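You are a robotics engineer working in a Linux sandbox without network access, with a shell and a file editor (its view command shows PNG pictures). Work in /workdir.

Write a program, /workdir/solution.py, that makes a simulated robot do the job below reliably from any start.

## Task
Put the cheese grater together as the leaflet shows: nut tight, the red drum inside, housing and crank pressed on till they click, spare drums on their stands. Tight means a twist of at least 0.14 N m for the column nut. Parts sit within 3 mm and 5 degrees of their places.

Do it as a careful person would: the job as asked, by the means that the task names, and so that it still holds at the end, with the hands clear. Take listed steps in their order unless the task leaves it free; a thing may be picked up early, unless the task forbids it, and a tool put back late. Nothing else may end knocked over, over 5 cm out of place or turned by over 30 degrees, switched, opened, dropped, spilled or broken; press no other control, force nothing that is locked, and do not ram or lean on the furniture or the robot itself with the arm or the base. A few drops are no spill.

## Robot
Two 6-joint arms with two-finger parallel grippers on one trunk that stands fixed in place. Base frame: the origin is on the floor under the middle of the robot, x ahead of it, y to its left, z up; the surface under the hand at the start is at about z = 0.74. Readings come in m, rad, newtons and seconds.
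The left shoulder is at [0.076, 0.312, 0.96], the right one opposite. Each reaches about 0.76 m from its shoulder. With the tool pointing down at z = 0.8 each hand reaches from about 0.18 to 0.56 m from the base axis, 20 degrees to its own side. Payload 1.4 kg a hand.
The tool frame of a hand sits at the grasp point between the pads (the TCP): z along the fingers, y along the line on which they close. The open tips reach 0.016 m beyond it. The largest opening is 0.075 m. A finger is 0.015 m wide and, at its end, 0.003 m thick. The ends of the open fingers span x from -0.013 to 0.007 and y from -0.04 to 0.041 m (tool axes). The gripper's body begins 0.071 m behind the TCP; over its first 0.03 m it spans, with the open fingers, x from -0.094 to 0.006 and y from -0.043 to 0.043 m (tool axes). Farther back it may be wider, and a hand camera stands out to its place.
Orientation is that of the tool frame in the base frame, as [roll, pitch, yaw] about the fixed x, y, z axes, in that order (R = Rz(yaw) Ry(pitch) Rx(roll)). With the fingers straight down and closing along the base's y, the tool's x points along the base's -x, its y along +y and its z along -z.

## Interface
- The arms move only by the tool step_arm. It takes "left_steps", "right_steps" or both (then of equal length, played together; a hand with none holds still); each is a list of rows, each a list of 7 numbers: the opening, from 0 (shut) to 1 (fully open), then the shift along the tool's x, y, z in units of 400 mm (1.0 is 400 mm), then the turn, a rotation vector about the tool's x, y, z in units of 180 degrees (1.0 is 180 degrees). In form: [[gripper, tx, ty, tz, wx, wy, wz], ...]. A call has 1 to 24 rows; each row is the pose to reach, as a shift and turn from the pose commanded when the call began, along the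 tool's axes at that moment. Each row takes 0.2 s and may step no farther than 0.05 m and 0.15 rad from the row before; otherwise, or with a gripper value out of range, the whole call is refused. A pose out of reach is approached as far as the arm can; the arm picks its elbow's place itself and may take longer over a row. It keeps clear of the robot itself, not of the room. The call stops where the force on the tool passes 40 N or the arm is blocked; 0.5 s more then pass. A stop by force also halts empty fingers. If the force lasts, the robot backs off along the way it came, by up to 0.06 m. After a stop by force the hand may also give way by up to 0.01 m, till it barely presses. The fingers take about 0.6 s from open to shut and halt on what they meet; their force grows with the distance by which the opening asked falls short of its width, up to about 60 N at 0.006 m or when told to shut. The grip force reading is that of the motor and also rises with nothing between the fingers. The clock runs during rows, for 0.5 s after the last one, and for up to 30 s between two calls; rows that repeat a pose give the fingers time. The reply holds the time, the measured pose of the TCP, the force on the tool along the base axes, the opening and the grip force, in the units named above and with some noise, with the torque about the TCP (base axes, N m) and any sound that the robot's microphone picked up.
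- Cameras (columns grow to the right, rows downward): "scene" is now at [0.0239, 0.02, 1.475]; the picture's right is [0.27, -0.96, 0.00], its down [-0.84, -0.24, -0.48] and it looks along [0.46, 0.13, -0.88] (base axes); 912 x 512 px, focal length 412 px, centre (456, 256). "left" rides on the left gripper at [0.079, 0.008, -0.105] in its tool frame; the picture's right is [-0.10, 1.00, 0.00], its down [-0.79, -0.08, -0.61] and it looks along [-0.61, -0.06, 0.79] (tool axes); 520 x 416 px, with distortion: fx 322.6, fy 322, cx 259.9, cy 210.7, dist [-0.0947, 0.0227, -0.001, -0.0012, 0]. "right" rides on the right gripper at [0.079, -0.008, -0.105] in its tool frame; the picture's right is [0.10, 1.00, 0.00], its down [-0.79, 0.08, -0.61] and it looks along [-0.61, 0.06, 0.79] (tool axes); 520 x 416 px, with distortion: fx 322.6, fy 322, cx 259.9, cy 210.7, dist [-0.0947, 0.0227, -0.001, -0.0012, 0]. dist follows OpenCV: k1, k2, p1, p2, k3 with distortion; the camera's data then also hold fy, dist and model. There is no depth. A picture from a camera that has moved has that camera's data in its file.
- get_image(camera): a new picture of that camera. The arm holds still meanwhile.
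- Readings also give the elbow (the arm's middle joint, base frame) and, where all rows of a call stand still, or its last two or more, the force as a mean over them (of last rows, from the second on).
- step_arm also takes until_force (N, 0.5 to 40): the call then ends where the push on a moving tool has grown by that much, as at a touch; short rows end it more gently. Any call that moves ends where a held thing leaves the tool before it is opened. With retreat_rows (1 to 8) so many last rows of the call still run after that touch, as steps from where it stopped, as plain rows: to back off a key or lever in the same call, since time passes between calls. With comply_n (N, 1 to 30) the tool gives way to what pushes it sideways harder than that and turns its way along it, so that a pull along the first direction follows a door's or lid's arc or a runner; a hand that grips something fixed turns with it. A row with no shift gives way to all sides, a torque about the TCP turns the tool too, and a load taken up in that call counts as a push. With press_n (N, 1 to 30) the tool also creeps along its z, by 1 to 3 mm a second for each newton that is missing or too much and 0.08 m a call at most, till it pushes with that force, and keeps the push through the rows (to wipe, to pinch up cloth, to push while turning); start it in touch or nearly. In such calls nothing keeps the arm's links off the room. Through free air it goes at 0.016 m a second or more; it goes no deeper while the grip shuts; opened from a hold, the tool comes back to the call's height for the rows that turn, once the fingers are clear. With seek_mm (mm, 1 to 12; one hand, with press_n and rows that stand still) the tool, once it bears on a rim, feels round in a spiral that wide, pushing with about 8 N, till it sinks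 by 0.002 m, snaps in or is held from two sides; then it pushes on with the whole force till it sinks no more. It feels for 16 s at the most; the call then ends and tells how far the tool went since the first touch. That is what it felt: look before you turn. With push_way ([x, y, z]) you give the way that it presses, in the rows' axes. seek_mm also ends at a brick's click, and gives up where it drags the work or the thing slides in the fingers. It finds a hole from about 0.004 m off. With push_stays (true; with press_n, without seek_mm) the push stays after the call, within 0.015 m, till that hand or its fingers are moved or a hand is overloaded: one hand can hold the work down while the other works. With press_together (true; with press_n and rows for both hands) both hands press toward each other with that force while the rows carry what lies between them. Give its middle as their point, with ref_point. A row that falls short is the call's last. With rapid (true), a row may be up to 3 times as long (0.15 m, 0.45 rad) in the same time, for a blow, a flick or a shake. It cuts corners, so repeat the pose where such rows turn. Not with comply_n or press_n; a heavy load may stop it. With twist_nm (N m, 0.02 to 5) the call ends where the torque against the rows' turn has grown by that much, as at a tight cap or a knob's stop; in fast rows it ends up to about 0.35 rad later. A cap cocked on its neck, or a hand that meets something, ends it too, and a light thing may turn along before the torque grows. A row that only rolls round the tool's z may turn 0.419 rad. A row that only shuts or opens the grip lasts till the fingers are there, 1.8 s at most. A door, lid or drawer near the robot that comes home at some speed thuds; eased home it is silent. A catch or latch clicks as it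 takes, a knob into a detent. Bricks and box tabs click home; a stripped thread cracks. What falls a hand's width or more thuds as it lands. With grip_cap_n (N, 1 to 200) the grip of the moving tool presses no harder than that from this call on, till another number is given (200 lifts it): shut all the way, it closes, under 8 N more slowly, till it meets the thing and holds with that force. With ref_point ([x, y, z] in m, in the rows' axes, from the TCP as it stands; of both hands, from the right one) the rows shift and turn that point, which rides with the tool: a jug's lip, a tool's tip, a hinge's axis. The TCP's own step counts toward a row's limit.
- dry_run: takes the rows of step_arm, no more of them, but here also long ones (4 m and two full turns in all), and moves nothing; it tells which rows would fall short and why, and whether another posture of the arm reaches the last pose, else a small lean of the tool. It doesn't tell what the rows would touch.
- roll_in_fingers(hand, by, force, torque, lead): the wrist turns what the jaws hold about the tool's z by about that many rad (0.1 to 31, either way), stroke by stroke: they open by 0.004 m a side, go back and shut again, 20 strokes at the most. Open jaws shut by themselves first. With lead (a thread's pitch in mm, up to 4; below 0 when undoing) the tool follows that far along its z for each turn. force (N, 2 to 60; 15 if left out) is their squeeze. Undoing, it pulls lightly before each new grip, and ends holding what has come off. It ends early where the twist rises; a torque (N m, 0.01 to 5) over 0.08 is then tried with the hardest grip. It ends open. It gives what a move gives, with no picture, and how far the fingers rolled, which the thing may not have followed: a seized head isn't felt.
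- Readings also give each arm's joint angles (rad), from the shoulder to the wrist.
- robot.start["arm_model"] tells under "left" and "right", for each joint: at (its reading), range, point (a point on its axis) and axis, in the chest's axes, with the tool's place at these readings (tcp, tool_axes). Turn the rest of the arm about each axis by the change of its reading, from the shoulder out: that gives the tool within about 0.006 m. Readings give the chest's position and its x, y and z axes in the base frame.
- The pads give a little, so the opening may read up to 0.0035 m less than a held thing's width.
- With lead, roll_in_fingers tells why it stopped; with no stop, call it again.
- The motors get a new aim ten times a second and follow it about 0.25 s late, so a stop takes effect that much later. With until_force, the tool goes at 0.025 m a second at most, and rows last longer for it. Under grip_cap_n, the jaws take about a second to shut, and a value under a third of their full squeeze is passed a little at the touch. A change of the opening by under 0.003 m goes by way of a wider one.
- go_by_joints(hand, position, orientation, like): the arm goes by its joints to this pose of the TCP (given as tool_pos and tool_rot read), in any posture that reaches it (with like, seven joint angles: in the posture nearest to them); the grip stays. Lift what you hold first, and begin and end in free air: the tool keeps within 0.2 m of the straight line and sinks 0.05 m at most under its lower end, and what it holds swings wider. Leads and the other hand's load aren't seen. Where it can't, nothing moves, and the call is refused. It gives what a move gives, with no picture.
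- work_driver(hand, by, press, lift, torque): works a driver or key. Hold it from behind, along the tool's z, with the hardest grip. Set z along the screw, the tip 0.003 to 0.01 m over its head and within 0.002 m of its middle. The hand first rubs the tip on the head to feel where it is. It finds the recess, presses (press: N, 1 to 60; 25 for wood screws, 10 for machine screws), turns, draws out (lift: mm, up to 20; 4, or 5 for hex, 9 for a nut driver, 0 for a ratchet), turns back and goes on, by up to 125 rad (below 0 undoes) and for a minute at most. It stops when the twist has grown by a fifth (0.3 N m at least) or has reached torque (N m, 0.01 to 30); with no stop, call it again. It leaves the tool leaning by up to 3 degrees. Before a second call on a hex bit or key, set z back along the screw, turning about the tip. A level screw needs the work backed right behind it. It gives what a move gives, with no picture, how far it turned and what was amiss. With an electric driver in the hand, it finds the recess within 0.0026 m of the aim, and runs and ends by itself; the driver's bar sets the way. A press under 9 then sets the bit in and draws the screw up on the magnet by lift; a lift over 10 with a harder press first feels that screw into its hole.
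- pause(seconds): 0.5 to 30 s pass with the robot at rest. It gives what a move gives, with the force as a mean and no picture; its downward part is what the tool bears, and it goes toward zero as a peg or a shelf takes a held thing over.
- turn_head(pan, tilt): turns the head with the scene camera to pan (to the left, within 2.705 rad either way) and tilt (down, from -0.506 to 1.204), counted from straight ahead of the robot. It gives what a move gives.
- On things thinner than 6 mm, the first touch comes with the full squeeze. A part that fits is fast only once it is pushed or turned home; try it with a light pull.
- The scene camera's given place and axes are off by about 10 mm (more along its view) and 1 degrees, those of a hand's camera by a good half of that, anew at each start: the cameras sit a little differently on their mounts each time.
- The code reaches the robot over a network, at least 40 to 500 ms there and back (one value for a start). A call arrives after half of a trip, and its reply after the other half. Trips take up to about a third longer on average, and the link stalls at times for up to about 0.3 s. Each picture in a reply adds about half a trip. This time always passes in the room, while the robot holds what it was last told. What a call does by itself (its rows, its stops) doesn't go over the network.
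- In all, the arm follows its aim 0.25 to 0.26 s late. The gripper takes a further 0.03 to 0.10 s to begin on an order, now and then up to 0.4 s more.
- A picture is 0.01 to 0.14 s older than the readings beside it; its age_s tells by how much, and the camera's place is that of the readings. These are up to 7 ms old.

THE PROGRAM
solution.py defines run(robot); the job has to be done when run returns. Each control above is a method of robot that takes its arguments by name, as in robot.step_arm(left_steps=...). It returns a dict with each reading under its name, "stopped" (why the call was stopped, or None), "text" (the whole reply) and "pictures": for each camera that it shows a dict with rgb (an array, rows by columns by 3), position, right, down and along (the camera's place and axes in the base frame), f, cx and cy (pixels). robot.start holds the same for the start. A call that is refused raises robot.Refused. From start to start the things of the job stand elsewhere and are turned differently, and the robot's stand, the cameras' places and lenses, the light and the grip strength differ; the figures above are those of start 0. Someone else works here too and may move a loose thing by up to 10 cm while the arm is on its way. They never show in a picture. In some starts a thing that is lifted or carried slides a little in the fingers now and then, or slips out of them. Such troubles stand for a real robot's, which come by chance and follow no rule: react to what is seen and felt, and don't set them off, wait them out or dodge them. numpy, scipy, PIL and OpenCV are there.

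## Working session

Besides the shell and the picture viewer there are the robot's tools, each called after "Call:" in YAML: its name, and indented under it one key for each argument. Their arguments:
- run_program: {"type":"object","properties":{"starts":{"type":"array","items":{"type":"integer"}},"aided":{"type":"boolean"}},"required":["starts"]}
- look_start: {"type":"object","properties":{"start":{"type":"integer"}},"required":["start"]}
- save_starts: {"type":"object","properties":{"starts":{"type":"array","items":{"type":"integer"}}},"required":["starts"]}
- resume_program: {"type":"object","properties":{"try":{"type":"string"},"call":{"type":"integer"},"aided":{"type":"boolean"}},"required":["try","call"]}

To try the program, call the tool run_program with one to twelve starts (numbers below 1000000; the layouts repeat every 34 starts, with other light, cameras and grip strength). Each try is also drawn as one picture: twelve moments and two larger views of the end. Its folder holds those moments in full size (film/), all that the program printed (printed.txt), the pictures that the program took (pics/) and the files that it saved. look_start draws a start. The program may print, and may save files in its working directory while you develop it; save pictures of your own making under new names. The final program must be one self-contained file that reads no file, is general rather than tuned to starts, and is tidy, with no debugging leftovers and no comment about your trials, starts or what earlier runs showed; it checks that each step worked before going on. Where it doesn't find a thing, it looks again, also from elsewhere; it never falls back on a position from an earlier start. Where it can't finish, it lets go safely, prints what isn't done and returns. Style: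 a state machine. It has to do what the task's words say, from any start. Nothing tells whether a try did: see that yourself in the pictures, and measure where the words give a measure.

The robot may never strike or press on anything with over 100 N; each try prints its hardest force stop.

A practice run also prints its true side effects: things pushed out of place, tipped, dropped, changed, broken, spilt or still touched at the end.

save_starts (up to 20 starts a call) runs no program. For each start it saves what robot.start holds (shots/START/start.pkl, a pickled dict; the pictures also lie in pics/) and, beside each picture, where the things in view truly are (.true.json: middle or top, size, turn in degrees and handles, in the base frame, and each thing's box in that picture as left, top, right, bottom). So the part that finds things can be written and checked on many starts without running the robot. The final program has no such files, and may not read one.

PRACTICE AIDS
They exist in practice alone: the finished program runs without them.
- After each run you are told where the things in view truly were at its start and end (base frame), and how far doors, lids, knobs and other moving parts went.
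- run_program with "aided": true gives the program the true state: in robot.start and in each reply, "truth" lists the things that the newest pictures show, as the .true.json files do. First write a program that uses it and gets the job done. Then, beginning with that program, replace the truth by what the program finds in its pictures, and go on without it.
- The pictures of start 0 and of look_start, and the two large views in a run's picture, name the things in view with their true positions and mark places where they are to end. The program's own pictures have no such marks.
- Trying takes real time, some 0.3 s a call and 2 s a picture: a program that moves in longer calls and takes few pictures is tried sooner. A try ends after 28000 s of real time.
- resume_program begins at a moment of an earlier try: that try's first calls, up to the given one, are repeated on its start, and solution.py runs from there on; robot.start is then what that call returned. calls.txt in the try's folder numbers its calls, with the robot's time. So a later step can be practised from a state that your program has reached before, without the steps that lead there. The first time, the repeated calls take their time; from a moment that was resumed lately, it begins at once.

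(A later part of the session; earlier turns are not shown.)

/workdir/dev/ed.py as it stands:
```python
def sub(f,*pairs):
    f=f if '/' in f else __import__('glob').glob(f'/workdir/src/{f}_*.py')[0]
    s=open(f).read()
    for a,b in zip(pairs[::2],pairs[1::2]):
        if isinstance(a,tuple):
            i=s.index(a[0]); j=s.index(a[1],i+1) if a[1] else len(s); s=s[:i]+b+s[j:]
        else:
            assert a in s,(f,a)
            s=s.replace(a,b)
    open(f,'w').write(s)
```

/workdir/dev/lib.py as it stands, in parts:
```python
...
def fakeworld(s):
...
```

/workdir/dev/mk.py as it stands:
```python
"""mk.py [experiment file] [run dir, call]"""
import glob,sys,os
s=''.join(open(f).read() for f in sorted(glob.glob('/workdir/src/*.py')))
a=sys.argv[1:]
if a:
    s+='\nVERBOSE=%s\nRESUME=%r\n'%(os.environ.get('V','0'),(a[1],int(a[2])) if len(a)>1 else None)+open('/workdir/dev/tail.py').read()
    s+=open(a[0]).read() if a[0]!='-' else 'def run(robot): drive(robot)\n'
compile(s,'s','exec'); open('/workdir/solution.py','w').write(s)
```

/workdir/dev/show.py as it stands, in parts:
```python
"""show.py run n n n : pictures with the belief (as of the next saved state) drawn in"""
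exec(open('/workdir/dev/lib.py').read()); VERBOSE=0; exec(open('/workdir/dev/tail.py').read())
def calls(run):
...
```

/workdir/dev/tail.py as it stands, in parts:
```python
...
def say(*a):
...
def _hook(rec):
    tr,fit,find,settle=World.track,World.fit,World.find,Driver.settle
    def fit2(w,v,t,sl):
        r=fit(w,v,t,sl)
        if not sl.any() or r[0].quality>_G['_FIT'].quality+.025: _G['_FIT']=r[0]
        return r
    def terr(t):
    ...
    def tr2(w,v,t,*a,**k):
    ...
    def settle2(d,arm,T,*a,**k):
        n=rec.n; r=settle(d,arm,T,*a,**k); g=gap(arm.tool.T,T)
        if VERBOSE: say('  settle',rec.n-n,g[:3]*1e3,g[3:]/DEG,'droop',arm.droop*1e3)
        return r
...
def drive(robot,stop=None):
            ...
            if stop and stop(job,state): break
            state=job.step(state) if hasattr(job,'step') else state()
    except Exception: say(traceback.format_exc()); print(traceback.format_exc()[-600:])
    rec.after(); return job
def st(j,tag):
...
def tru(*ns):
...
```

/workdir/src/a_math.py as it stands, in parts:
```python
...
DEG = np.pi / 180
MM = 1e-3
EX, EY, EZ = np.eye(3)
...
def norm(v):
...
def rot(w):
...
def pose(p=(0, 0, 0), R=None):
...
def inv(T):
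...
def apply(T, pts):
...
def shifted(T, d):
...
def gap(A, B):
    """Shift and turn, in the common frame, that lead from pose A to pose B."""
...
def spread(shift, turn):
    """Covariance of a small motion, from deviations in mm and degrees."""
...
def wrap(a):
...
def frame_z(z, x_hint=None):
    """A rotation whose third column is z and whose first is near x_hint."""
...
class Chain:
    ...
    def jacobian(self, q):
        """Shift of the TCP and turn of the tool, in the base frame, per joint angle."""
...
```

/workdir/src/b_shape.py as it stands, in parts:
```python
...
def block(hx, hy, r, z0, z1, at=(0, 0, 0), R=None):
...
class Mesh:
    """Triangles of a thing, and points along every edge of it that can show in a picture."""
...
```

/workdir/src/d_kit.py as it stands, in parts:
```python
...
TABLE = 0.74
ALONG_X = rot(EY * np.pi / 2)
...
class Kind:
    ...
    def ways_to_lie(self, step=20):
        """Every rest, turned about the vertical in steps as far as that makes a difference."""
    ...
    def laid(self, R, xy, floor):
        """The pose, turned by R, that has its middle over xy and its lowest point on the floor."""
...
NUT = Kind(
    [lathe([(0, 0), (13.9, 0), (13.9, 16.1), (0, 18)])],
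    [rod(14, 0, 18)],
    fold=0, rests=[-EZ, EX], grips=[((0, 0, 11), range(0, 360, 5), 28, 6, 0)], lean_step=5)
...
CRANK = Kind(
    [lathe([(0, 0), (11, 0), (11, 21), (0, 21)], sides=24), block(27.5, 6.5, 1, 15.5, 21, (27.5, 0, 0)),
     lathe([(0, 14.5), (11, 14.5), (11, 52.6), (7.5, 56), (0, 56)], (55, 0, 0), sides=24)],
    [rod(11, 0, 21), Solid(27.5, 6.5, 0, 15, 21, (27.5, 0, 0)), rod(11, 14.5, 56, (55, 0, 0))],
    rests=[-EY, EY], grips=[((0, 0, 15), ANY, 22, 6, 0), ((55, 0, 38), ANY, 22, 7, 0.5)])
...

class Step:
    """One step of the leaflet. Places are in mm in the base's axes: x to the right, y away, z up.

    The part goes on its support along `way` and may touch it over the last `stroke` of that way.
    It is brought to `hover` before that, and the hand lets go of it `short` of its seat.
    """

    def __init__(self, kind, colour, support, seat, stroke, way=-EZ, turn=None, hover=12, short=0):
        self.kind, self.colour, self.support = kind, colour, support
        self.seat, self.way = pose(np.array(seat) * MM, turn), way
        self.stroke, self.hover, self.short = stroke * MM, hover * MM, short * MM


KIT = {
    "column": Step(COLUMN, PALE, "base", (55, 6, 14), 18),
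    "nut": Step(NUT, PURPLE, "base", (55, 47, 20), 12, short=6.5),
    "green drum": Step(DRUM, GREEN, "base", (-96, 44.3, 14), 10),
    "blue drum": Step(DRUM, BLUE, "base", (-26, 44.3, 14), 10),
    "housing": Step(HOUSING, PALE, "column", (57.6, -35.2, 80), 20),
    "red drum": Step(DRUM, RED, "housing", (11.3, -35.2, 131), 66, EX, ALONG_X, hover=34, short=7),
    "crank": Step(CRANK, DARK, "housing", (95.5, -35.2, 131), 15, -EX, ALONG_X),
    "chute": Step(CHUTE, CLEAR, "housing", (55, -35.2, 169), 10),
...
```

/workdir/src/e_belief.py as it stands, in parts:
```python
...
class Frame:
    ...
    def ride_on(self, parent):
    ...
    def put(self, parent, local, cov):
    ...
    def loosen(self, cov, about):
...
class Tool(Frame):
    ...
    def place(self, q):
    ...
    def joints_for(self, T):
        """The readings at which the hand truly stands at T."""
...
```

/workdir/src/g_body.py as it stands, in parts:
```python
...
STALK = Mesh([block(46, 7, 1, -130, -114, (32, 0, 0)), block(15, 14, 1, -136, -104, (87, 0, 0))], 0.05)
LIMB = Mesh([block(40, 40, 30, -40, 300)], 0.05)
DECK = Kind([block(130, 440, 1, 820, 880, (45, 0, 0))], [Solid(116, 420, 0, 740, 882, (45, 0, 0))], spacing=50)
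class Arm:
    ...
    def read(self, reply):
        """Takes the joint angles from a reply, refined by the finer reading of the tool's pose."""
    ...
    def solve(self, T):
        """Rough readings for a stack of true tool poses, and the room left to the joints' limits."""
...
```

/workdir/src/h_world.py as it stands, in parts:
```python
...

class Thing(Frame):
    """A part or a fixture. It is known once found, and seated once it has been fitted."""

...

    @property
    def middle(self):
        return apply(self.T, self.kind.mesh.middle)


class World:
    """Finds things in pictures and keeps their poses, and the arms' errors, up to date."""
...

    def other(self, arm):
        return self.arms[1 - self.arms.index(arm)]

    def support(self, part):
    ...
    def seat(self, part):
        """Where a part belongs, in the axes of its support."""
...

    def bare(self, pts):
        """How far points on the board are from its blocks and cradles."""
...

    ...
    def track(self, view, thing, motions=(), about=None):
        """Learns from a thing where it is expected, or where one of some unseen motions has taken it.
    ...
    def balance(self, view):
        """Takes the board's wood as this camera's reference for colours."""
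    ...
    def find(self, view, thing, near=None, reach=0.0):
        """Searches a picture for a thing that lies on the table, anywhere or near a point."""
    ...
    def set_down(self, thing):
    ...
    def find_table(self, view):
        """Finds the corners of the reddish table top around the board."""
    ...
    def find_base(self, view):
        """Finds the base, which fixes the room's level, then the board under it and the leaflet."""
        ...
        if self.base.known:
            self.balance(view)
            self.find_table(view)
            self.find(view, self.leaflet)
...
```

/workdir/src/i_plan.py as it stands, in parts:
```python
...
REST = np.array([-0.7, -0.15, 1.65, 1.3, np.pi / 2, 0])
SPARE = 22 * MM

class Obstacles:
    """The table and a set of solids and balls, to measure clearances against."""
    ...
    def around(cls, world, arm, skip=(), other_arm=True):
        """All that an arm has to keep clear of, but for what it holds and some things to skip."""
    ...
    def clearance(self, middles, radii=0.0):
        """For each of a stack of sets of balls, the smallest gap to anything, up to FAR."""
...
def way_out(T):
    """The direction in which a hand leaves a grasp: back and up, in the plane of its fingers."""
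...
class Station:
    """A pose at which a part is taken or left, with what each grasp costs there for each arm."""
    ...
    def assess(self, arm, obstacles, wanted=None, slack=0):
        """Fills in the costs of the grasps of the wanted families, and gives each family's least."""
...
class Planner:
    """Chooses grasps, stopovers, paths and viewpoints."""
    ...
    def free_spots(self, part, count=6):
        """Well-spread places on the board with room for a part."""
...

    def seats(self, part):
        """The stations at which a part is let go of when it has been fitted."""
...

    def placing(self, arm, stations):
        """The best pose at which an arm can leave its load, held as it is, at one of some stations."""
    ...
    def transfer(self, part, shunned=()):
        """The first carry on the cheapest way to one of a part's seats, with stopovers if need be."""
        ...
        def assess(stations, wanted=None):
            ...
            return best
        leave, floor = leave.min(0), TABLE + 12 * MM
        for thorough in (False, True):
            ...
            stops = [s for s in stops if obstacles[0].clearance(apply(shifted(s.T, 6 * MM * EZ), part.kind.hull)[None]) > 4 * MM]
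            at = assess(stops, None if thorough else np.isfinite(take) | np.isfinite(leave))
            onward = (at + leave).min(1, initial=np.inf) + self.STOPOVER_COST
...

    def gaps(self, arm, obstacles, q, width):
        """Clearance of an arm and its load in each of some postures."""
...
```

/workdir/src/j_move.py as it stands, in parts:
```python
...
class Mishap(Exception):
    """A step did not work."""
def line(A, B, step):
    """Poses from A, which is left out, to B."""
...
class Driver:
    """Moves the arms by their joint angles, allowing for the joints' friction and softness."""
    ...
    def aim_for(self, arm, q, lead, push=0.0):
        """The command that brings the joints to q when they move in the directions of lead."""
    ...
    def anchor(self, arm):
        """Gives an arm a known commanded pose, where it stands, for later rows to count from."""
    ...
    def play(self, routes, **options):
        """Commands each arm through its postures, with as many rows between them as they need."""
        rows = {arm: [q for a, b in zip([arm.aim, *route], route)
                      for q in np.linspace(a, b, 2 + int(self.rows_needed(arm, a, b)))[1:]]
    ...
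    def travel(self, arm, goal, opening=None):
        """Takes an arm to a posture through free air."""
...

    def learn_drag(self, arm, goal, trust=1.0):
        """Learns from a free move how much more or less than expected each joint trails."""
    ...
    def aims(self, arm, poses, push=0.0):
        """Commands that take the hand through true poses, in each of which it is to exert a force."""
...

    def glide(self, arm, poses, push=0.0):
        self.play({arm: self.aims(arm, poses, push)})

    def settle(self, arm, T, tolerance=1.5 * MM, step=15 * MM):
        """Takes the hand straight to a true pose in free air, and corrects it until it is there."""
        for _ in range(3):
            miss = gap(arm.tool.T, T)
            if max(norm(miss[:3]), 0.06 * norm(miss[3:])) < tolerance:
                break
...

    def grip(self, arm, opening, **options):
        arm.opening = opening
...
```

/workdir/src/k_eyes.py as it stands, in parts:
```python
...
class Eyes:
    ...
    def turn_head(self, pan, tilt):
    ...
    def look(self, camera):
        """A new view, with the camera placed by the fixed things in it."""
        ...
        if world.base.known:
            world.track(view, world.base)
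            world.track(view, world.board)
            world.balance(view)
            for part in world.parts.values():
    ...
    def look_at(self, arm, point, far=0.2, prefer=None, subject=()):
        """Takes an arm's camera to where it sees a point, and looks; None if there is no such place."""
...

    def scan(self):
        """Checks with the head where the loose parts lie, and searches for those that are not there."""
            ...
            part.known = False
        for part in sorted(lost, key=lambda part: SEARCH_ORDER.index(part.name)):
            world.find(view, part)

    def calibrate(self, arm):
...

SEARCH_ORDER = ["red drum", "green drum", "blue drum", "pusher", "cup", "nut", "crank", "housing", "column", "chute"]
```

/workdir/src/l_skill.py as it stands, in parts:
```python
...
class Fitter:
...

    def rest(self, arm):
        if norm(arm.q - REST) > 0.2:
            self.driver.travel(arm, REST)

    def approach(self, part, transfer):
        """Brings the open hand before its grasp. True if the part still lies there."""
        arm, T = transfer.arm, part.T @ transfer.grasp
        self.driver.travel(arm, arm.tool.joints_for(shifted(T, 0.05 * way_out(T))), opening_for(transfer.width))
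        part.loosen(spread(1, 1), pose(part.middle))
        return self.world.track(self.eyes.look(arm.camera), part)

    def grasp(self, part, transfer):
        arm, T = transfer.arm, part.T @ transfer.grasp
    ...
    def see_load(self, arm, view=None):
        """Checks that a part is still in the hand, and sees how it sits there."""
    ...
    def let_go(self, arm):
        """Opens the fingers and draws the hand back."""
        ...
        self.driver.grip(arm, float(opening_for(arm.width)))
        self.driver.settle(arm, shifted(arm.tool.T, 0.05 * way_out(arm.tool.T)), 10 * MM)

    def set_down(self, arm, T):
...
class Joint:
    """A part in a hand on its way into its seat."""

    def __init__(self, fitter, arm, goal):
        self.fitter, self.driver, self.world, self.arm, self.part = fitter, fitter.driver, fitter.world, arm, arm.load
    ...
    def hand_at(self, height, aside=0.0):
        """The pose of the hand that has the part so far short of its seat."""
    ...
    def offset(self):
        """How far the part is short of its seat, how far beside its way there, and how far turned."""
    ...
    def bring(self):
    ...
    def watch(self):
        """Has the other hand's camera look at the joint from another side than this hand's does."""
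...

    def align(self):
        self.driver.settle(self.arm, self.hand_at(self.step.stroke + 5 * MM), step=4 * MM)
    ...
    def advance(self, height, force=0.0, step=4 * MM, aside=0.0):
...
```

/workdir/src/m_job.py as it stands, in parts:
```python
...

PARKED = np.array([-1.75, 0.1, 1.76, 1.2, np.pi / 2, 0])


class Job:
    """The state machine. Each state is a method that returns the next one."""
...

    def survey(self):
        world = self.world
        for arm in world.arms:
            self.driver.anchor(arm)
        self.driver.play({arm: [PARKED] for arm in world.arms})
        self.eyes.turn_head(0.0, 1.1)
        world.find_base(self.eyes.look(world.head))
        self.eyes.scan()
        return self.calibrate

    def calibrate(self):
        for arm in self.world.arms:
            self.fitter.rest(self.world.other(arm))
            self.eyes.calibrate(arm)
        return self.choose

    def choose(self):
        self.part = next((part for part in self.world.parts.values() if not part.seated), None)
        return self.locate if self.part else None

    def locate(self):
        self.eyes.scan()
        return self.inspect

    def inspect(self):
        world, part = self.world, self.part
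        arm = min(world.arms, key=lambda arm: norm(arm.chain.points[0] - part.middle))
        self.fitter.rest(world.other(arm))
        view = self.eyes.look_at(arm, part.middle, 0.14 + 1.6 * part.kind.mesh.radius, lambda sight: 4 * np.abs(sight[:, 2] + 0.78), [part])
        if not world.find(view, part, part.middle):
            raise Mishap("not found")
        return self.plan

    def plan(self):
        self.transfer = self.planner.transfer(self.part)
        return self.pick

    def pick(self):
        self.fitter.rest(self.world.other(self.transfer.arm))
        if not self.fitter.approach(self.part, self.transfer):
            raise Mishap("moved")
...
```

```bash
cd /workdir; cat > /tmp/p.py <<'E'
exec(open('dev/ed.py').read())
sub('g','LIMB = Mesh([block(40, 40, 30, -40, 300)], 0.05)','LIMB = Mesh([block(72, 72, 55, -65, 325)], 0.05)')
sub('d',('class Step:','KIT = {'),'''class Step:
    """One step of the leaflet. Places are in mm in the base's axes: x to the right, y away, z up.

    The part goes on its support along `way` and may touch it over the last `stroke` of that way.
    It is brought to `hover` before that, and the hand lets go of it `short` of its seat.
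    A part that clicks has to be pressed over the last `catch`.
    """

    def __init__(self, kind, colour, support, seat, stroke, way=-EZ, turn=None, hover=12, short=0, catch=0):
        self.kind, self.colour, self.support = kind, colour, support
        self.seat, self.way = pose(np.array(seat) * MM, turn), way
        self.stroke, self.hover, self.short, self.catch = stroke * MM, hover * MM, short * MM, catch * MM


''','(57.6, -35.2, 80), 20)','(57.6, -35.2, 80), 20, catch=5)','15, -EX, ALONG_X)','15, -EX, ALONG_X, catch=4)')
sub('h','''    def bare(self, pts):''','''    def misfit(self, part):
        """By how many mm and degrees a part is off its seat."""
        D = inv(self.support(part).T @ self.seat(part)) @ part.T
        fold = 0 if part.kind is CRANK else part.kind.fold
        twist = wrap(fold * np.arctan2(D[1, 0], D[0, 0])) / fold if fold else 0.0
        middle = part.kind.mesh.middle * (1 if fold == 1 else EZ)
        return norm(apply(D, middle) - middle) / MM, np.hypot(np.arccos(min(D[2, 2], 1)), twist) / DEG

    def bare(self, pts):''',
'''            self.balance(view)
            self.find_table(view)''','''            self.board.ride_on(None)
            self.balance(view)
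            self.find_table(view)''',
'''    def other(self, arm):''','''    @property
    def loose(self):
        return [self.parts[name] for name in SEARCH_ORDER if self.parts[name].parent is None]

    def other(self, arm):''',
'''class Thing(Frame):''','''SEARCH_ORDER = ["red drum", "green drum", "blue drum", "pusher", "cup", "nut", "crank", "housing", "column", "chute"]
SLIDE = spread(np.array([1, 1, 0]), np.array([0, 0, 0.4]))


class Thing(Frame):''')
sub('i',('        leave, floor = leave.min(0)','            at = assess('),'''        leave = leave.min(0)
        for thorough in (False, True):
            stops = self.stopovers(part, thorough)
''','''    def seats(self, part):''','''    def stopovers(self, part, any_way_up):
        """Stations on the board at which a part can be put down."""
        others = Obstacles([(t.kind, t.T) for t in self.world.things if t is not part])
        ways = [R for R in part.kind.ways_to_lie(30) if any_way_up or R[2] @ part.kind.rests[0][2] > 0.99]
        poses = [part.kind.laid(R, spot, TABLE + 12 * MM) for spot in self.free_spots(part) for R in ways]
        return [Station(part, T) for T in poses if others.clearance(apply(T, part.kind.hull)[None] + 6 * MM * EZ) > 4 * MM]

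    def seats(self, part):''',
'''    def gaps(self, arm, obstacles, q, width):''','''    def stroke(self, nut):
        """The arm, and its hand's poses in the base's axes, that turn the nut farthest in one grip."""
        world, best = self.world, (0, None, None)
        for arm, lean in product(world.arms, np.arange(-50, 56, 2.5)):
            G = pose(12.5 * MM * EZ, rot(EY * (180 - lean) * DEG)) @ pose([1 * MM, 0, -10 * MM])
            poses = np.array([world.seat(nut) @ pose(R=rot(-EZ * turn * DEG)) @ G for turn in range(0, 480, 4)])
            q, room = arm.solve(world.base.T @ poses)
            free = room > 0.03
            if free.any():
                beads = arm.beads(world.base.T @ poses[free], q[free], NUT_OPENING)
                free[free] = Obstacles.around(world, arm, [nut], other_arm=False).clearance(*beads) > -1.5 * MM
            for first, last in np.flatnonzero(np.diff(np.r_[False, free, False])).reshape(-1, 2):
                spare = max(last - first - 28, 0) // 2
                merit = min(last - first, 28) - 1 - 0.03 * abs(lean)
                best = max(best, (merit, arm, poses[first + spare:last - spare]), key=lambda entry: entry[0])
        return best[1:]

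    def gaps(self, arm, obstacles, q, width):''','SPARE = 22 * MM','SPARE, NUT_OPENING = 22 * MM, 39 * MM')
sub('j','''    def glide(self, arm, poses, push=0.0):
        self.play({arm: self.aims(arm, poses, push)})
''','''    def glide(self, arm, poses, push=0.0):
        self.play({arm: self.aims(arm, poses, push)})

    def relax(self, arm):
        """Takes the push off a hand that bears on something."""
        arm.lead = 0 * arm.lead
        self.play({arm: list(np.linspace(arm.aim, self.aim_for(arm, arm.q, 0), 4)[1:])})
''',('    def grip(',None),'''    def grip(self, arm, opening, squeeze=200, then=(), push=0.0):
        """Opens or shuts the fingers, and then takes the hand through some true poses."""
        arm.opening = opening
        self.play({arm: [arm.aim] + self.aims(arm, then, push)}, grip_cap_n=squeeze)
''','''        rows = {arm: [q for a''','''        for arm in routes:
            if not arm.anchored:
                self.anchor(arm)
        rows = {arm: [q for a''')
sub('k','''            world.track(view, world.base)
            world.track(view, world.board)
''','''            world.track(view, world.base, [9 * SLIDE], world.base.T)
            world.track(view, world.board)
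''',('    def scan(self):','    def calibrate'),'''    def all_in_place(self):
        """Whether the head sees the loose parts, as far as they are in sight, where they were."""
        view = self.look(self.world.head)
        return all([self.world.track(view, part) is not False for part in self.world.loose if part.known])

    def take_stock(self, view):
        """Checks the loose parts in a view, and searches it for those that are not where they were."""
        world = self.world
        for part in [part for part in world.loose if not part.known or world.track(view, part) is False]:
            if not (part.known and world.find(view, part, part.middle, 0.12)) and view.camera is world.head:
                part.known = False
            if not part.known:
                world.find(view, part)

    def sweep(self):
        """Looks along the table with the hands for as long as a part is missing."""
        world = self.world
        for x in (0.15, 0.36, 0.0, -0.15, -0.36, -0.52, 0.52):
            if all(part.known for part in world.loose):
                return
            point = apply(world.board.T, [x, -0.03, 0.03])
            arm = self.nearer_arm(point)
            view = self.look_at(arm, point, 0.3, lambda sight: 4 * np.abs(sight[:, 2] + 0.85))
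            if view is not None:
                self.take_stock(view)

    def nearer_arm(self, point):
        """The arm that is nearer to a point; the other one makes way."""
        arm = min(self.world.arms, key=lambda arm: norm(arm.chain.points[0] - point))
        self.driver.rest(self.world.other(arm))
        return arm

''',('\n\nSEARCH_ORDER',None),'')
sub('j','''    def learn_drag(''','''    def rest(self, arm):
        if min(norm(arm.q - REST), norm(arm.q - PARKED)) > 0.2:
            self.travel(arm, REST)

    def park(self):
        """Swings both arms out of the head's sight."""
        for arm in self.world.arms:
            if self.world.base.known:
                self.rest(arm)
        self.play({arm: [PARKED] for arm in self.world.arms})

    def learn_drag(''')
sub('i','SPARE, NUT','PARKED = np.array([-1.75, 0.1, 1.76, 1.2, np.pi / 2, 0])\nSPARE, NUT')
sub('l',('    def rest(self, arm):','    def approach'),'',
('    def align(self):',None),'''    def advance(self, height, aside=0.0):
        start = self.offset()[0]
        heights = np.r_[np.linspace(start, height, 2 + int(abs(height - start) / (3 * MM))), height]
        self.driver.glide(self.arm, [self.hand_at(h, aside) for h in heights])
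        self.world.base.loosen(0.1 * SLIDE, self.world.base.T)

    def insert(self):
        """Feeds the part in by short dabs; where it is held up, it is dabbed around that place."""
        step, across = self.step, frame_z(self.way)[:, :2]
        level, end, misses = step.stroke, step.short + step.catch + 2.2 * MM, 0
        while level > end:
            if misses > self.MOST_DABS:
                raise Mishap(f"the {self.part.name} does not go in")
            aside = 0.55 * MM * np.sqrt(max(misses - 2, 0)) * across @ [np.cos(2.4 * misses), np.sin(2.4 * misses)]
            if level == step.stroke:
                self.driver.settle(self.arm, self.hand_at(level + 4 * MM, aside), step=5 * MM)
            elif misses:
                self.advance(level + 4 * MM, aside)
            if misses % 2 == 0 and (misses or level == step.stroke):
                self.fitter.see_load(self.arm)
            if misses % 6 == 2:
                self.watch()
            self.advance(max(level - 12 * MM, step.short - 4 * MM), aside)
            height = self.offset()[0]
            level, misses = (height, 0) if height < max(level - 5 * MM, end) else (level, misses + 1)

    def press(self):
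        """Presses the part on, harder and harder, till it clicks."""
        for force in range(6, 37, 6):
            if "click" in self.driver.told:
                break
            T = self.hand_at(self.offset()[0])
            self.driver.glide(self.arm, [T] * 3, np.outer([force - 4, force - 2, force], self.way))
        self.driver.relax(self.arm)
        if "click" not in self.driver.told:
            raise Mishap(f"the {self.part.name} does not click")


class Wrench:
    """A hand that turns the nut in strokes. Its squeeze is such that it slips once the nut is tight."""

    SQUEEZE, TIGHT, MOST_TURNS = 34, 0.17, 11

    def __init__(self, fitter, nut):
        self.fitter, self.driver, self.world, self.nut = fitter, fitter.driver, fitter.world, nut
        self.arm, self.poses = fitter.planner.stroke(nut)
        if self.arm is None:
            raise Mishap("no hand has room to turn the nut")

    def path(self):
        count = len(self.poses)
        return self.world.base.T @ self.poses[np.r_[0:count - 1:2, count - 1]]

    def height(self):
        """Looks how far the nut is above its seat."""
        base, nut = self.world.base, self.nut
        base.loosen(0.3 * SLIDE, base.T)
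        nut.loosen(spread(np.array([0.3, 0.3, 1]), 0.5), base.T)
        if self.world.track(self.fitter.eyes.look(self.arm.camera), nut, [spread(2, 2)], nut.T) is False:
            raise Mishap("the nut is not on its stud")
        return (inv(base.T @ self.world.seat(nut)) @ nut.T)[2, 3]

    def twist(self):
        """The torque on the nut, from how far the joints trail their command."""
        arm, driver = self.arm, self.driver
        torques = driver.STIFFNESS * (arm.aim - driver.aim_for(arm, arm.q, arm.lead))
        J = carry(self.nut.middle - arm.tool.T[:3, 3]) @ arm.chain.jacobian(arm.q)
        usual, noise = np.diag([2, 2, 3, 0.12, 0.12, 1]) ** 2, np.diag([0.15, 0.4, 0.4, 0.03, 0.03, 0.02]) ** 2
        return -(usual @ J @ np.linalg.solve(J.T @ usual @ J + noise, torques))[5]

    def tighten(self):
        arm, driver = self.arm, self.driver
        driver.rest(self.world.other(arm))
        T = self.path()[len(self.path()) // 2]
        driver.travel(arm, arm.tool.joints_for(shifted(T, 0.035 * way_out(T))), NUT_OPENING)
        height, twists = self.height(), []
        driver.settle(arm, self.path()[len(self.path()) // 2], 2 * MM)
        driver.glide(arm, self.path()[len(self.path()) // 2::-1])
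        sweep = norm(gap(self.poses[0], self.poses[-1])[3:])
        for stroke in range(int(self.MOST_TURNS * 2 * np.pi / sweep)):
            driver.grip(arm, 0.0, self.SQUEEZE, self.path()[1:], -1.0 * EZ)
            twists.append(self.twist())
            driver.grip(arm, NUT_OPENING, then=self.path()[-2::-1])
            driver.learn_drag(arm, arm.tool.joints_for(self.path()[0]), 0.5)
            firm = len(twists) > 3 and min(twists[-3:]) > self.TIGHT + max(np.median(twists[:-3]), 0) * (len(twists) > 8)
            if firm or stroke % int(6 / sweep) == 0:
                height = self.height()
            if firm and height < 1.5 * MM:
                return
        raise Mishap(f"the nut does not get tight and stands {height / MM:.0f} mm above its seat")
''','''    def __init__(self, fitter, arm, goal):''','''    MOST_DABS = 18

    def __init__(self, fitter, arm, goal):''')
sub('m',('PARKED = ','class Job'),'',('    def survey(self):',None),'''    def survey(self):
        self.driver.park()
        self.eyes.turn_head(0.0, 1.1)
        view = self.eyes.look(self.world.head)
        self.world.find_base(view)
        self.eyes.take_stock(view)
        return self.calibrate

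    def calibrate(self):
        world = self.world
        for arm in world.arms:
            self.driver.rest(world.other(arm))
            self.eyes.calibrate(arm)
        self.eyes.sweep()
        world.clutter = np.array([world.parts[name].middle[:2] for name in ("red drum", "crank")])
        return self.choose

    def choose(self):
        self.part = next((part for part in self.world.parts.values() if not part.seated), None)
        if self.part is None:
            return None
        return self.inspect if self.part.known and self.eyes.all_in_place() else self.search

    def search(self):
        self.driver.park()
        self.eyes.take_stock(self.eyes.look(self.world.head))
        self.eyes.sweep()
        if not self.part.known:
            raise Mishap(f"the {self.part.name} is nowhere to be seen")
        return self.inspect

    def inspect(self):
        world, part = self.world, self.part
        view = self.eyes.look_at(self.eyes.nearer_arm(part.middle), part.middle, 0.14 + 1.6 * part.kind.mesh.radius,
                                 lambda sight: 4 * np.abs(sight[:, 2] + 0.78), [part])
        if not world.find(view, part, part.middle) and not world.find(view, part, part.middle, 0.12):
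            return self.search
        return self.plan

    def plan(self):
        self.transfer = self.planner.transfer(self.part)
        if self.transfer is None:
            raise Mishap(f"no hand can take the {self.part.name} to its place")
        return self.pick

    def pick(self):
        self.driver.rest(self.world.other(self.transfer.arm))
        if not self.fitter.approach(self.part, self.transfer):
            return self.search
        self.fitter.grasp(self.part, self.transfer)
        return self.carry

    def carry(self):
        arm = self.transfer.arm
        if not self.transfer.target.seat:
            self.fitter.set_down(arm, self.planner.placing(arm, [self.transfer.target]))
            return self.inspect
        self.joint = Joint(self.fitter, arm, self.planner.placing(arm, self.planner.seats(self.part)))
        self.joint.bring()
        return self.fit

    def fit(self):
        self.driver.told = ""
        self.joint.insert()
        if self.joint.step.catch:
            self.joint.press()
        self.fitter.let_go(self.joint.arm)
        return self.tighten if self.part.kind is NUT else self.verify

    def tighten(self):
        wrench = Wrench(self.fitter, self.part)
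        wrench.tighten()
        self.fitter.back_off(wrench.arm)
        self.part.ride_on(self.world.base)
        self.part.seated = True
        return self.choose

    def verify(self):
        world, part = self.world, self.part
        world.track(self.eyes.look(self.joint.arm.camera), part, [spread(3, 3)], pose(part.middle))
        part.ride_on(world.support(part))
        part.seated = True
        return self.choose
''')
sub('l','''        self.driver.settle(arm, shifted(arm.tool.T, 0.05 * way_out(arm.tool.T)), 10 * MM)
''','''        self.back_off(arm)

    def back_off(self, arm):
        self.driver.glide(arm, line(arm.tool.T, shifted(arm.tool.T, 0.045 * way_out(arm.tool.T)), 12 * MM))
''')
sub('dev/tail.py',"'droop',arm.droop*1e3)","'drag',arm.drag.ravel()*1e3)",
"    World.track,World.fit","""    adv,twist,height,glide=Joint.advance,Wrench.twist,Wrench.height,Driver.glide
    def adv2(j,*a,**k): adv(j,*a,**k); st(j,'to %.0f'%(a[0]*1e3))
    def twist2(w):
        r=twist(w); say('   twist %.2f'%r,REC.last[w.arm.hand+'_wrist_torque'],w.arm.width,gap(w.path()[-1],w.arm.tool.T)[:3]*1e3); return r
    def height2(w):
        r=height(w); say('   height %.1f'%(r*1e3)); tru('nut','base'); return r
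    def glide2(d,arm,poses,push=0.):
        glide(d,arm,poses,push)
        if np.any(push) and rec.job.joint and rec.job.joint.arm is arm and arm.load: st(rec.job.joint,'push %.0f'%np.linalg.norm(push,axis=-1).max())
    Joint.advance,Wrench.twist,Wrench.height,Driver.glide=adv2,twist2,height2,glide2
    World.track,World.fit""",
"            state=job.step(state) if hasattr(job,'step') else state()\n","""            name=state.__name__; state=job.step(state) if hasattr(job,'step') else state()
            if name=='plan' and job.transfer: t=job.transfer; say('   plan',t.arm.hand,'tilt %.0f'%(np.arccos(-(job.part.T@t.grasp)[2,2])/DEG),'at',t.grasp[:3,3]*1e3,'w',t.width,'seat',t.target.seat,'cost %.1f'%t.cost)
            if name=='verify': p=job.part; say('   misfit %.1f mm %.1f deg'%job.world.misfit(p),'in base',(inv(job.world.base.T)@p.T)[:3,3]*1e3); tru(p.name,'base')
""")
E
python3 /tmp/p.py
cat > dev/e5.py <<'E'
def run(robot): drive(robot,lambda j,s:s.__name__=='fit' and j.part.name=='red drum')
E
python3 dev/mk.py dev/e5.py; cat > /tmp/a.py <<'E'
exec(open('/workdir/dev/lib.py').read())
for s in (20,9,27,0,13):
    W=fakeworld(s); c=W.parts['column']; c.put(None,W.base.T@KIT['column'].seat,spread(0,0)); t=time.time()
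    a,P=Planner(W).stroke(W.parts['nut']); print(s,a and (a.hand,len(P),np.arccos(-P[0,2,2])/DEG),time.time()-t)
E
python3 /tmp/a.py
```

```text
20 ('right', 28, np.float64(2.499999999999953)) 0.5701050758361816
9 ('right', 5, np.float64(52.5)) 0.22799944877624512
27 ('right', 9, np.float64(52.5)) 0.2830629348754883
0 ('left', 22, np.float64(30.000000000000004)) 0.3195769786834717
13 ('right', 19, np.float64(30.00000000000003)) 0.4703245162963867
```

Call:
run_program:
  starts: [4,20,12,29]
  aided: true

```text
start 4: the program ran to its end; ended at 339 s after 117 calls; force stops 0; side effects: gr nut is still touched; picture: runs/017_start4/film.png
truly, at the start (base frame, m): grater column middle [0.381, -0.299, 0.795], turned 125.0 degrees; coarse drum middle [0.257, 0.332, 0.784], turned 0.0 degrees; fine drum middle [0.46, 0.311, 0.802], turned 91.0 degrees; medium drum middle [0.47, 0.49, 0.802], turned 142.0 degrees; feed chute middle [0.333, -0.196, 0.779], turned 164.0 degrees; food pusher middle [0.286, 0.485, 0.793], turned -80.0 degrees; catch cup middle [0.37, 0.398, 0.778], turned 26.0 degrees; column nut middle [0.278, 0.103, 0.761], turned -50.0 degrees; grater housing middle [0.483, -0.091, 0.801], turned 88.0 degrees; grater crank middle [0.249, -0.116, 0.763], turned 0.0 degrees; grater board middle [0.347, 0.112, 0.759], turned -90.0 degrees; grater base middle [0.402, 0.112, 0.768], turned -90.0 degrees; green napkin middle [0.3, 0.783, 0.76], its own corners [[0.321, 0.768, 0.74], [0.283, 0.662, 0.741], [0.346, 0.743, 0.751], [0.282, 0.927, 0.741]], 18% lying open; red striped towel middle [0.555, 0.732, 0.759], its own corners [[0.53, 0.819, 0.753], [0.464, 0.699, 0.741], [0.542, 0.623, 0.742], [0.729, 0.771, 0.742]], 31%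 lying open
truly, at the end (base frame, m): grater column middle [0.408, 0.058, 0.809], turned -90.0 degrees; fine drum middle [0.46, 0.311, 0.802], turned 91.0 degrees; medium drum middle [0.47, 0.49, 0.802], turned 142.0 degrees; feed chute middle [0.333, -0.196, 0.779], turned 164.0 degrees; food pusher middle [0.286, 0.485, 0.793], turned -80.0 degrees; catch cup middle [0.37, 0.398, 0.778], turned 26.0 degrees; column nut middle [0.449, 0.058, 0.781], turned 163.0 degrees; grater housing middle [0.483, -0.091, 0.801], turned 88.0 degrees; grater crank middle [0.25, -0.116, 0.763], turned 0.0 degrees; grater base middle [0.402, 0.113, 0.768], turned -90.0 degrees; grater board middle [0.347, 0.112, 0.759], turned -90.0 degrees; grater leaflet middle [0.717, 0.121, 0.873], turned -73.0 degrees
, line 1985, in tighten
    driver.grip(arm, 0.0, self.SQUEEZE, self.path()[1:], -1.0 * EZ)
    ~~~~~~~~~~~^^^^^^^^^^^^^^^^^^^^^^^^^^^^^^^^^^^^^^^^^^^^^^^^^^^^
  File "solution.py", line 1722, in grip
    self.play({arm: [arm.aim] + self.aims(arm, then, push)}, grip_cap_n=squeeze)
    ~~~~~~~~~^^^^^^^^^^^^^^^^^^^^^^^^^^^^^^^^^^^^^^^^^^^^^^^^^^^^^^^^^^^^^^^^^^^
  File "solution.py", line 1660, in play
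    raise Mishap(f"the arm was stopped: {trouble}")
<run_path>.Mishap: the arm was stopped: stopped in row 18 (left hand): the held thing left the tool; the commanded pose is now the measured one

start 20: the program ran to its end; ended at 337 s after 116 calls; force stops 0; side effects: none; picture: runs/017_start20/film.png
truly, at the start (base frame, m): grater column middle [0.426, -0.228, 0.795], turned -104.0 degrees; coarse drum middle [0.307, 0.182, 0.784], turned 81.0 degrees; fine drum middle [0.513, 0.165, 0.802], turned 136.0 degrees; medium drum middle [0.52, 0.291, 0.802], turned 96.0 degrees; feed chute middle [0.304, -0.057, 0.779], turned -156.0 degrees; food pusher middle [0.264, 0.385, 0.793], turned -52.0 degrees; catch cup middle [0.349, 0.332, 0.778], turned -74.0 degrees; column nut middle [0.453, -0.415, 0.761], turned 82.0 degrees; grater housing middle [0.258, -0.374, 0.801], turned 54.0 degrees; grater crank middle [0.3, -0.266, 0.763], turned 0.0 degrees; grater board middle [0.397, -0.038, 0.759], turned -90.0 degrees; grater base middle [0.452, -0.038, 0.768], turned -90.0 degrees; green napkin middle [0.349, 0.633, 0.76], its own corners [[0.371, 0.618, 0.74], [0.333, 0.513, 0.741], [0.396, 0.593, 0.751], [0.332, 0.777, 0.741]], 18% lying open; grater leaflet middle [0.714, -0.066, 0.873], turned -96.0 degrees; red striped towel middle [0.605, 0.582, 0.759], its own corners [[0.579, 0.669, 0.753], [0.514, 0.549, 0.741], [0.592, 0.473, 0.742], [0.778, 0.622, 0.742]], 31% lying open
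truly, at the end (base frame, m): grater column middle [0.457, -0.093, 0.809], turned -90.0 degrees; coarse drum middle [0.307, 0.182, 0.784], turned 0.0 degrees; fine drum middle [0.513, 0.165, 0.802], turned 136.0 degrees; medium drum middle [0.52, 0.291, 0.802], turned 96.0 degrees; feed chute middle [0.304, -0.057, 0.779], turned -157.0 degrees; food pusher middle [0.264, 0.385, 0.793], turned -52.0 degrees; catch cup middle [0.349, 0.332, 0.778], turned -74.0 degrees; column nut middle [0.498, -0.093, 0.781], turned -180.0 degrees; grater housing middle [0.258, -0.374, 0.801], turned 54.0 degrees; grater crank middle [0.299, -0.266, 0.763], turned 0.0 degrees; grater base middle [0.451, -0.038, 0.768], turned -90.0 degrees; grater board middle [0.397, -0.038, 0.759], turned -90.0 degrees; grater leaflet middle [0.714, -0.066, 0.873], turned -96.0 degrees; green napkin middle [0.349, 0.633, 0.76], its own corners [[0.371, 0.618, 0.74], [0.333, 0.513, 0.741], [0.396, 0.593, 0.751], [0.332, 0.777, 0.741]], 18% lying open
 line 1985, in tighten
    driver.grip(arm, 0.0, self.SQUEEZE, self.path()[1:], -1.0 * EZ)
    ~~~~~~~~~~~^^^^^^^^^^^^^^^^^^^^^^^^^^^^^^^^^^^^^^^^^^^^^^^^^^^^
  File "solution.py", line 1722, in grip
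    self.play({arm: [arm.aim] + self.aims(arm, then, push)}, grip_cap_n=squeeze)
    ~~~~~~~~~^^^^^^^^^^^^^^^^^^^^^^^^^^^^^^^^^^^^^^^^^^^^^^^^^^^^^^^^^^^^^^^^^^^
  File "solution.py", line 1660, in play
    raise Mishap(f"the arm was stopped: {trouble}")
<run_path>.Mishap: the arm was stopped: stopped in row 16 (right hand): the held thing left the tool; the commanded pose is now the measured one

start 12: the program ran to its end; ended at 502 s after 170 calls; force stops 0; side effects: gr nut is still touched; picture: runs/017_start12/film.png
truly, at the start (base frame, m): grater column middle [0.485, -0.335, 0.795], turned -108.0 degrees; coarse drum middle [0.357, 0.282, 0.784], turned 77.0 degrees; fine drum middle [0.287, 0.1, 0.802], turned -25.0 degrees; medium drum middle [0.571, 0.435, 0.802], turned 80.0 degrees; feed chute middle [0.36, -0.332, 0.779], turned -172.0 degrees; food pusher middle [0.465, 0.271, 0.793], turned -164.0 degrees; catch cup middle [0.347, 0.188, 0.778], turned 178.0 degrees; column nut middle [0.481, -0.11, 0.761], turned -68.0 degrees; grater housing middle [0.487, -0.195, 0.801], turned -91.0 degrees; grater crank middle [0.349, -0.166, 0.763], turned 0.0 degrees; grater board middle [0.447, 0.062, 0.759], turned -90.0 degrees; grater base middle [0.502, 0.062, 0.768], turned -90.0 degrees
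truly, at the end (base frame, m): grater column middle [0.505, 0.006, 0.809], turned -91.0 degrees; coarse drum middle [0.357, 0.282, 0.784], turned 7.0 degrees; fine drum middle [0.287, 0.1, 0.802], turned -25.0 degrees; medium drum middle [0.571, 0.435, 0.802], turned 80.0 degrees; feed chute middle [0.36, -0.332, 0.779], turned -172.0 degrees; food pusher middle [0.465, 0.271, 0.793], turned -164.0 degrees; catch cup middle [0.347, 0.188, 0.778], turned 178.0 degrees; column nut middle [0.545, 0.005, 0.781], turned -161.0 degrees; grater housing middle [0.487, -0.195, 0.801], turned -91.0 degrees; grater crank middle [0.349, -0.166, 0.763], turned 0.0 degrees; grater base middle [0.499, 0.061, 0.768], turned -91.0 degrees; grater board middle [0.447, 0.062, 0.759], turned -90.0 degrees; grater leaflet middle [0.778, 0.132, 0.873], turned -105.0 degrees; green napkin middle [0.4, 0.733, 0.76], its own corners [[0.421, 0.718, 0.74], [0.383, 0.612, 0.741], [0.446, 0.693, 0.751], [0.382, 0.877, 0.741]], 18% lying open
 line 1985, in tighten
    driver.grip(arm, 0.0, self.SQUEEZE, self.path()[1:], -1.0 * EZ)
    ~~~~~~~~~~~^^^^^^^^^^^^^^^^^^^^^^^^^^^^^^^^^^^^^^^^^^^^^^^^^^^^
  File "solution.py", line 1722, in grip
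    self.play({arm: [arm.aim] + self.aims(arm, then, push)}, grip_cap_n=squeeze)
    ~~~~~~~~~^^^^^^^^^^^^^^^^^^^^^^^^^^^^^^^^^^^^^^^^^^^^^^^^^^^^^^^^^^^^^^^^^^^
  File "solution.py", line 1660, in play
    raise Mishap(f"the arm was stopped: {trouble}")
<run_path>.Mishap: the arm was stopped: stopped in row 15 (right hand): the held thing left the tool; the commanded pose is now the measured one

start 29: the program ran to its end; ended at 605 s after 262 calls; force stops 0; side effects: none; picture: runs/017_start29/film.png
truly, at the start (base frame, m): grater column middle [0.558, -0.183, 0.795], turned -90.0 degrees; coarse drum middle [0.407, 0.232, 0.784], turned 61.0 degrees; fine drum middle [0.412, 0.051, 0.802], turned 115.0 degrees; medium drum middle [0.524, 0.478, 0.79], turned -65.0 degrees; feed chute middle [0.503, -0.319, 0.779], turned -104.0 degrees; food pusher middle [0.393, 0.428, 0.793], turned 120.0 degrees; catch cup middle [0.598, 0.279, 0.778], turned -96.0 degrees; column nut middle [0.487, -0.397, 0.761], turned -167.0 degrees; grater housing middle [0.582, -0.296, 0.801], turned -90.0 degrees; grater crank middle [0.399, -0.216, 0.763], turned 0.0 degrees; grater board middle [0.497, 0.012, 0.759], turned -90.0 degrees; grater base middle [0.552, 0.012, 0.768], turned -90.0 degrees; green napkin middle [0.45, 0.683, 0.76], its own corners [[0.471, 0.668, 0.74], [0.433, 0.562, 0.741], [0.496, 0.643, 0.751], [0.432, 0.826, 0.741]], 18% lying open
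truly, at the end (base frame, m): grater column middle [0.551, -0.044, 0.809], turned -92.0 degrees; coarse drum middle [0.407, 0.232, 0.784], turned 3.0 degrees; fine drum middle [0.412, 0.051, 0.802], turned 115.0 degrees; medium drum middle [0.524, 0.478, 0.79], turned -65.0 degrees; feed chute middle [0.503, -0.319, 0.779], turned -104.0 degrees; food pusher middle [0.393, 0.428, 0.793], turned 120.0 degrees; catch cup middle [0.598, 0.279, 0.778], turned -96.0 degrees; column nut middle [0.592, -0.046, 0.781], turned 45.0 degrees; grater housing middle [0.582, -0.296, 0.801], turned -90.0 degrees; grater crank middle [0.399, -0.216, 0.763], turned 0.0 degrees; grater base middle [0.547, 0.01, 0.768], turned -92.0 degrees; grater board middle [0.497, 0.012, 0.759], turned -90.0 degrees; grater leaflet middle [0.818, 0.017, 0.873], turned -91.0 degrees; green napkin middle [0.45, 0.683, 0.76], its own corners [[0.471, 0.668, 0.74], [0.433, 0.562, 0.741], [0.496, 0.643, 0.751], [0.432, 0.826, 0.741]], 18% lying open
lution.py", line 2083, in tighten
    wrench.tighten()
    ~~~~~~~~~~~~~~^^
  File "solution.py", line 1987, in tighten
    driver.grip(arm, NUT_OPENING, then=self.path()[-2::-1])
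    ~~~~~~~~~~~^^^^^^^^^^^^^^^^^^^^^^^^^^^^^^^^^^^^^^^^^^^^
  File "solution.py", line 1722, in grip
    self.play({arm: [arm.aim] + self.aims(arm, then, push)}, grip_cap_n=squeeze)
    ~~~~~~~~~^^^^^^^^^^^^^^^^^^^^^^^^^^^^^^^^^^^^^^^^^^^^^^^^^^^^^^^^^^^^^^^^^^^
  File "solution.py", line 1660, in play
    raise Mishap(f"the arm was stopped: {trouble}")
<run_path>.Mishap: the arm was stopped: a pose was out of reach
```

```bash
cd /workdir; for r in $(ls -d runs/* | tail -4); do echo "#### $r"; grep -E 'plan [lr]|misfit|NOTE|Mishap|Error|False|== .* (search|choose)' $r/o.txt | cut -c1-170 | tail -40; done
```

```text
#### runs/017_start12
     board False q0.88 n162 s40 d[ 0.1 -0.1 -1.6 -0.4 -0.3  0. ] 
== #23 t=69 real=79 cpu=24 choose 
   plan right tilt 20 at [ -0.  -44.3  52.9] w 0.034 seat True cost 0.3
   misfit 0.6 mm 0.6 deg in base [55.2  6.1 14.3]
== #42 t=104 real=122 cpu=32 choose column
     green drum False q0.42 n81 s1 d[-0.1  0.2 -0.2  0.   0.   0.2] err [114.2 566.9 -32.7] tilt 91.9/0
== #43 t=104 real=124 cpu=32 search nut
   plan right tilt 26 at [-2.2  4.8 19.6] w 0.028 seat True cost 1.1
  #170 NOTE stopped in row 15 (right hand): the held thing left the tool; the commanded pose is now the measured one ['stopped in row 15 (right hand): the held thing left
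    raise Mishap(f"the arm was stopped: {trouble}")
<run_path>.Mishap: the arm was stopped: stopped in row 15 (right hand): the held thing left the tool; the commanded pose is now the measured one
#### runs/017_start20
== #23 t=66 real=79 cpu=27 choose 
   plan right tilt 1 at [  0.  -43.8  54. ] w 0.034 seat True cost 0.0
   misfit 0.7 mm 0.5 deg in base [54.6  5.8 14.5]
== #41 t=93 real=116 cpu=34 choose column
   plan right tilt 1 at [-1.2 -0.3 21. ] w 0.028 seat True cost 0.1
  #116 NOTE stopped in row 16 (right hand): the held thing left the tool; the commanded pose is now the measured one ['stopped in row 16 (right hand): the held thing left
    raise Mishap(f"the arm was stopped: {trouble}")
<run_path>.Mishap: the arm was stopped: stopped in row 16 (right hand): the held thing left the tool; the commanded pose is now the measured one
#### runs/017_start29
== #24 t=69 real=85 cpu=30 choose 
   plan right tilt 20 at [ -0.  -44.3  52.9] w 0.034 seat True cost 0.3
   misfit 0.6 mm 0.6 deg in base [55.2  6.2 14.4]
== #46 t=98 real=123 cpu=37 choose column
   plan right tilt 53 at [-8.3 -3.  15.8] w 0.028 seat True cost 3.0
  #262 NOTE None ["right hand out of reach, approached as far as the arm can: row 1 (row 1: the arm can't take that pose from this posture; short by 0.0 m and 0.052 rad)"
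    raise Mishap(f"the arm was stopped: {trouble}")
<run_path>.Mishap: the arm was stopped: a pose was out of reach
#### runs/017_start4
== #23 t=60 real=77 cpu=24 choose 
   plan right tilt 10 at [  3.1 -41.   53.5] w 0.03 seat True cost 0.1
   misfit 0.6 mm 0.6 deg in base [55.5  5.8 14.6]
== #42 t=94 real=120 cpu=32 choose column
   plan left tilt 4 at [-1.  -0.7 21. ] w 0.028 seat True cost 0.2
  #117 NOTE stopped in row 18 (left hand): the held thing left the tool; the commanded pose is now the measured one ['stopped in row 18 (left hand): the held thing left t
    raise Mishap(f"the arm was stopped: {trouble}")
<run_path>.Mishap: the arm was stopped: stopped in row 18 (left hand): the held thing left the tool; the commanded pose is now the measured one
```

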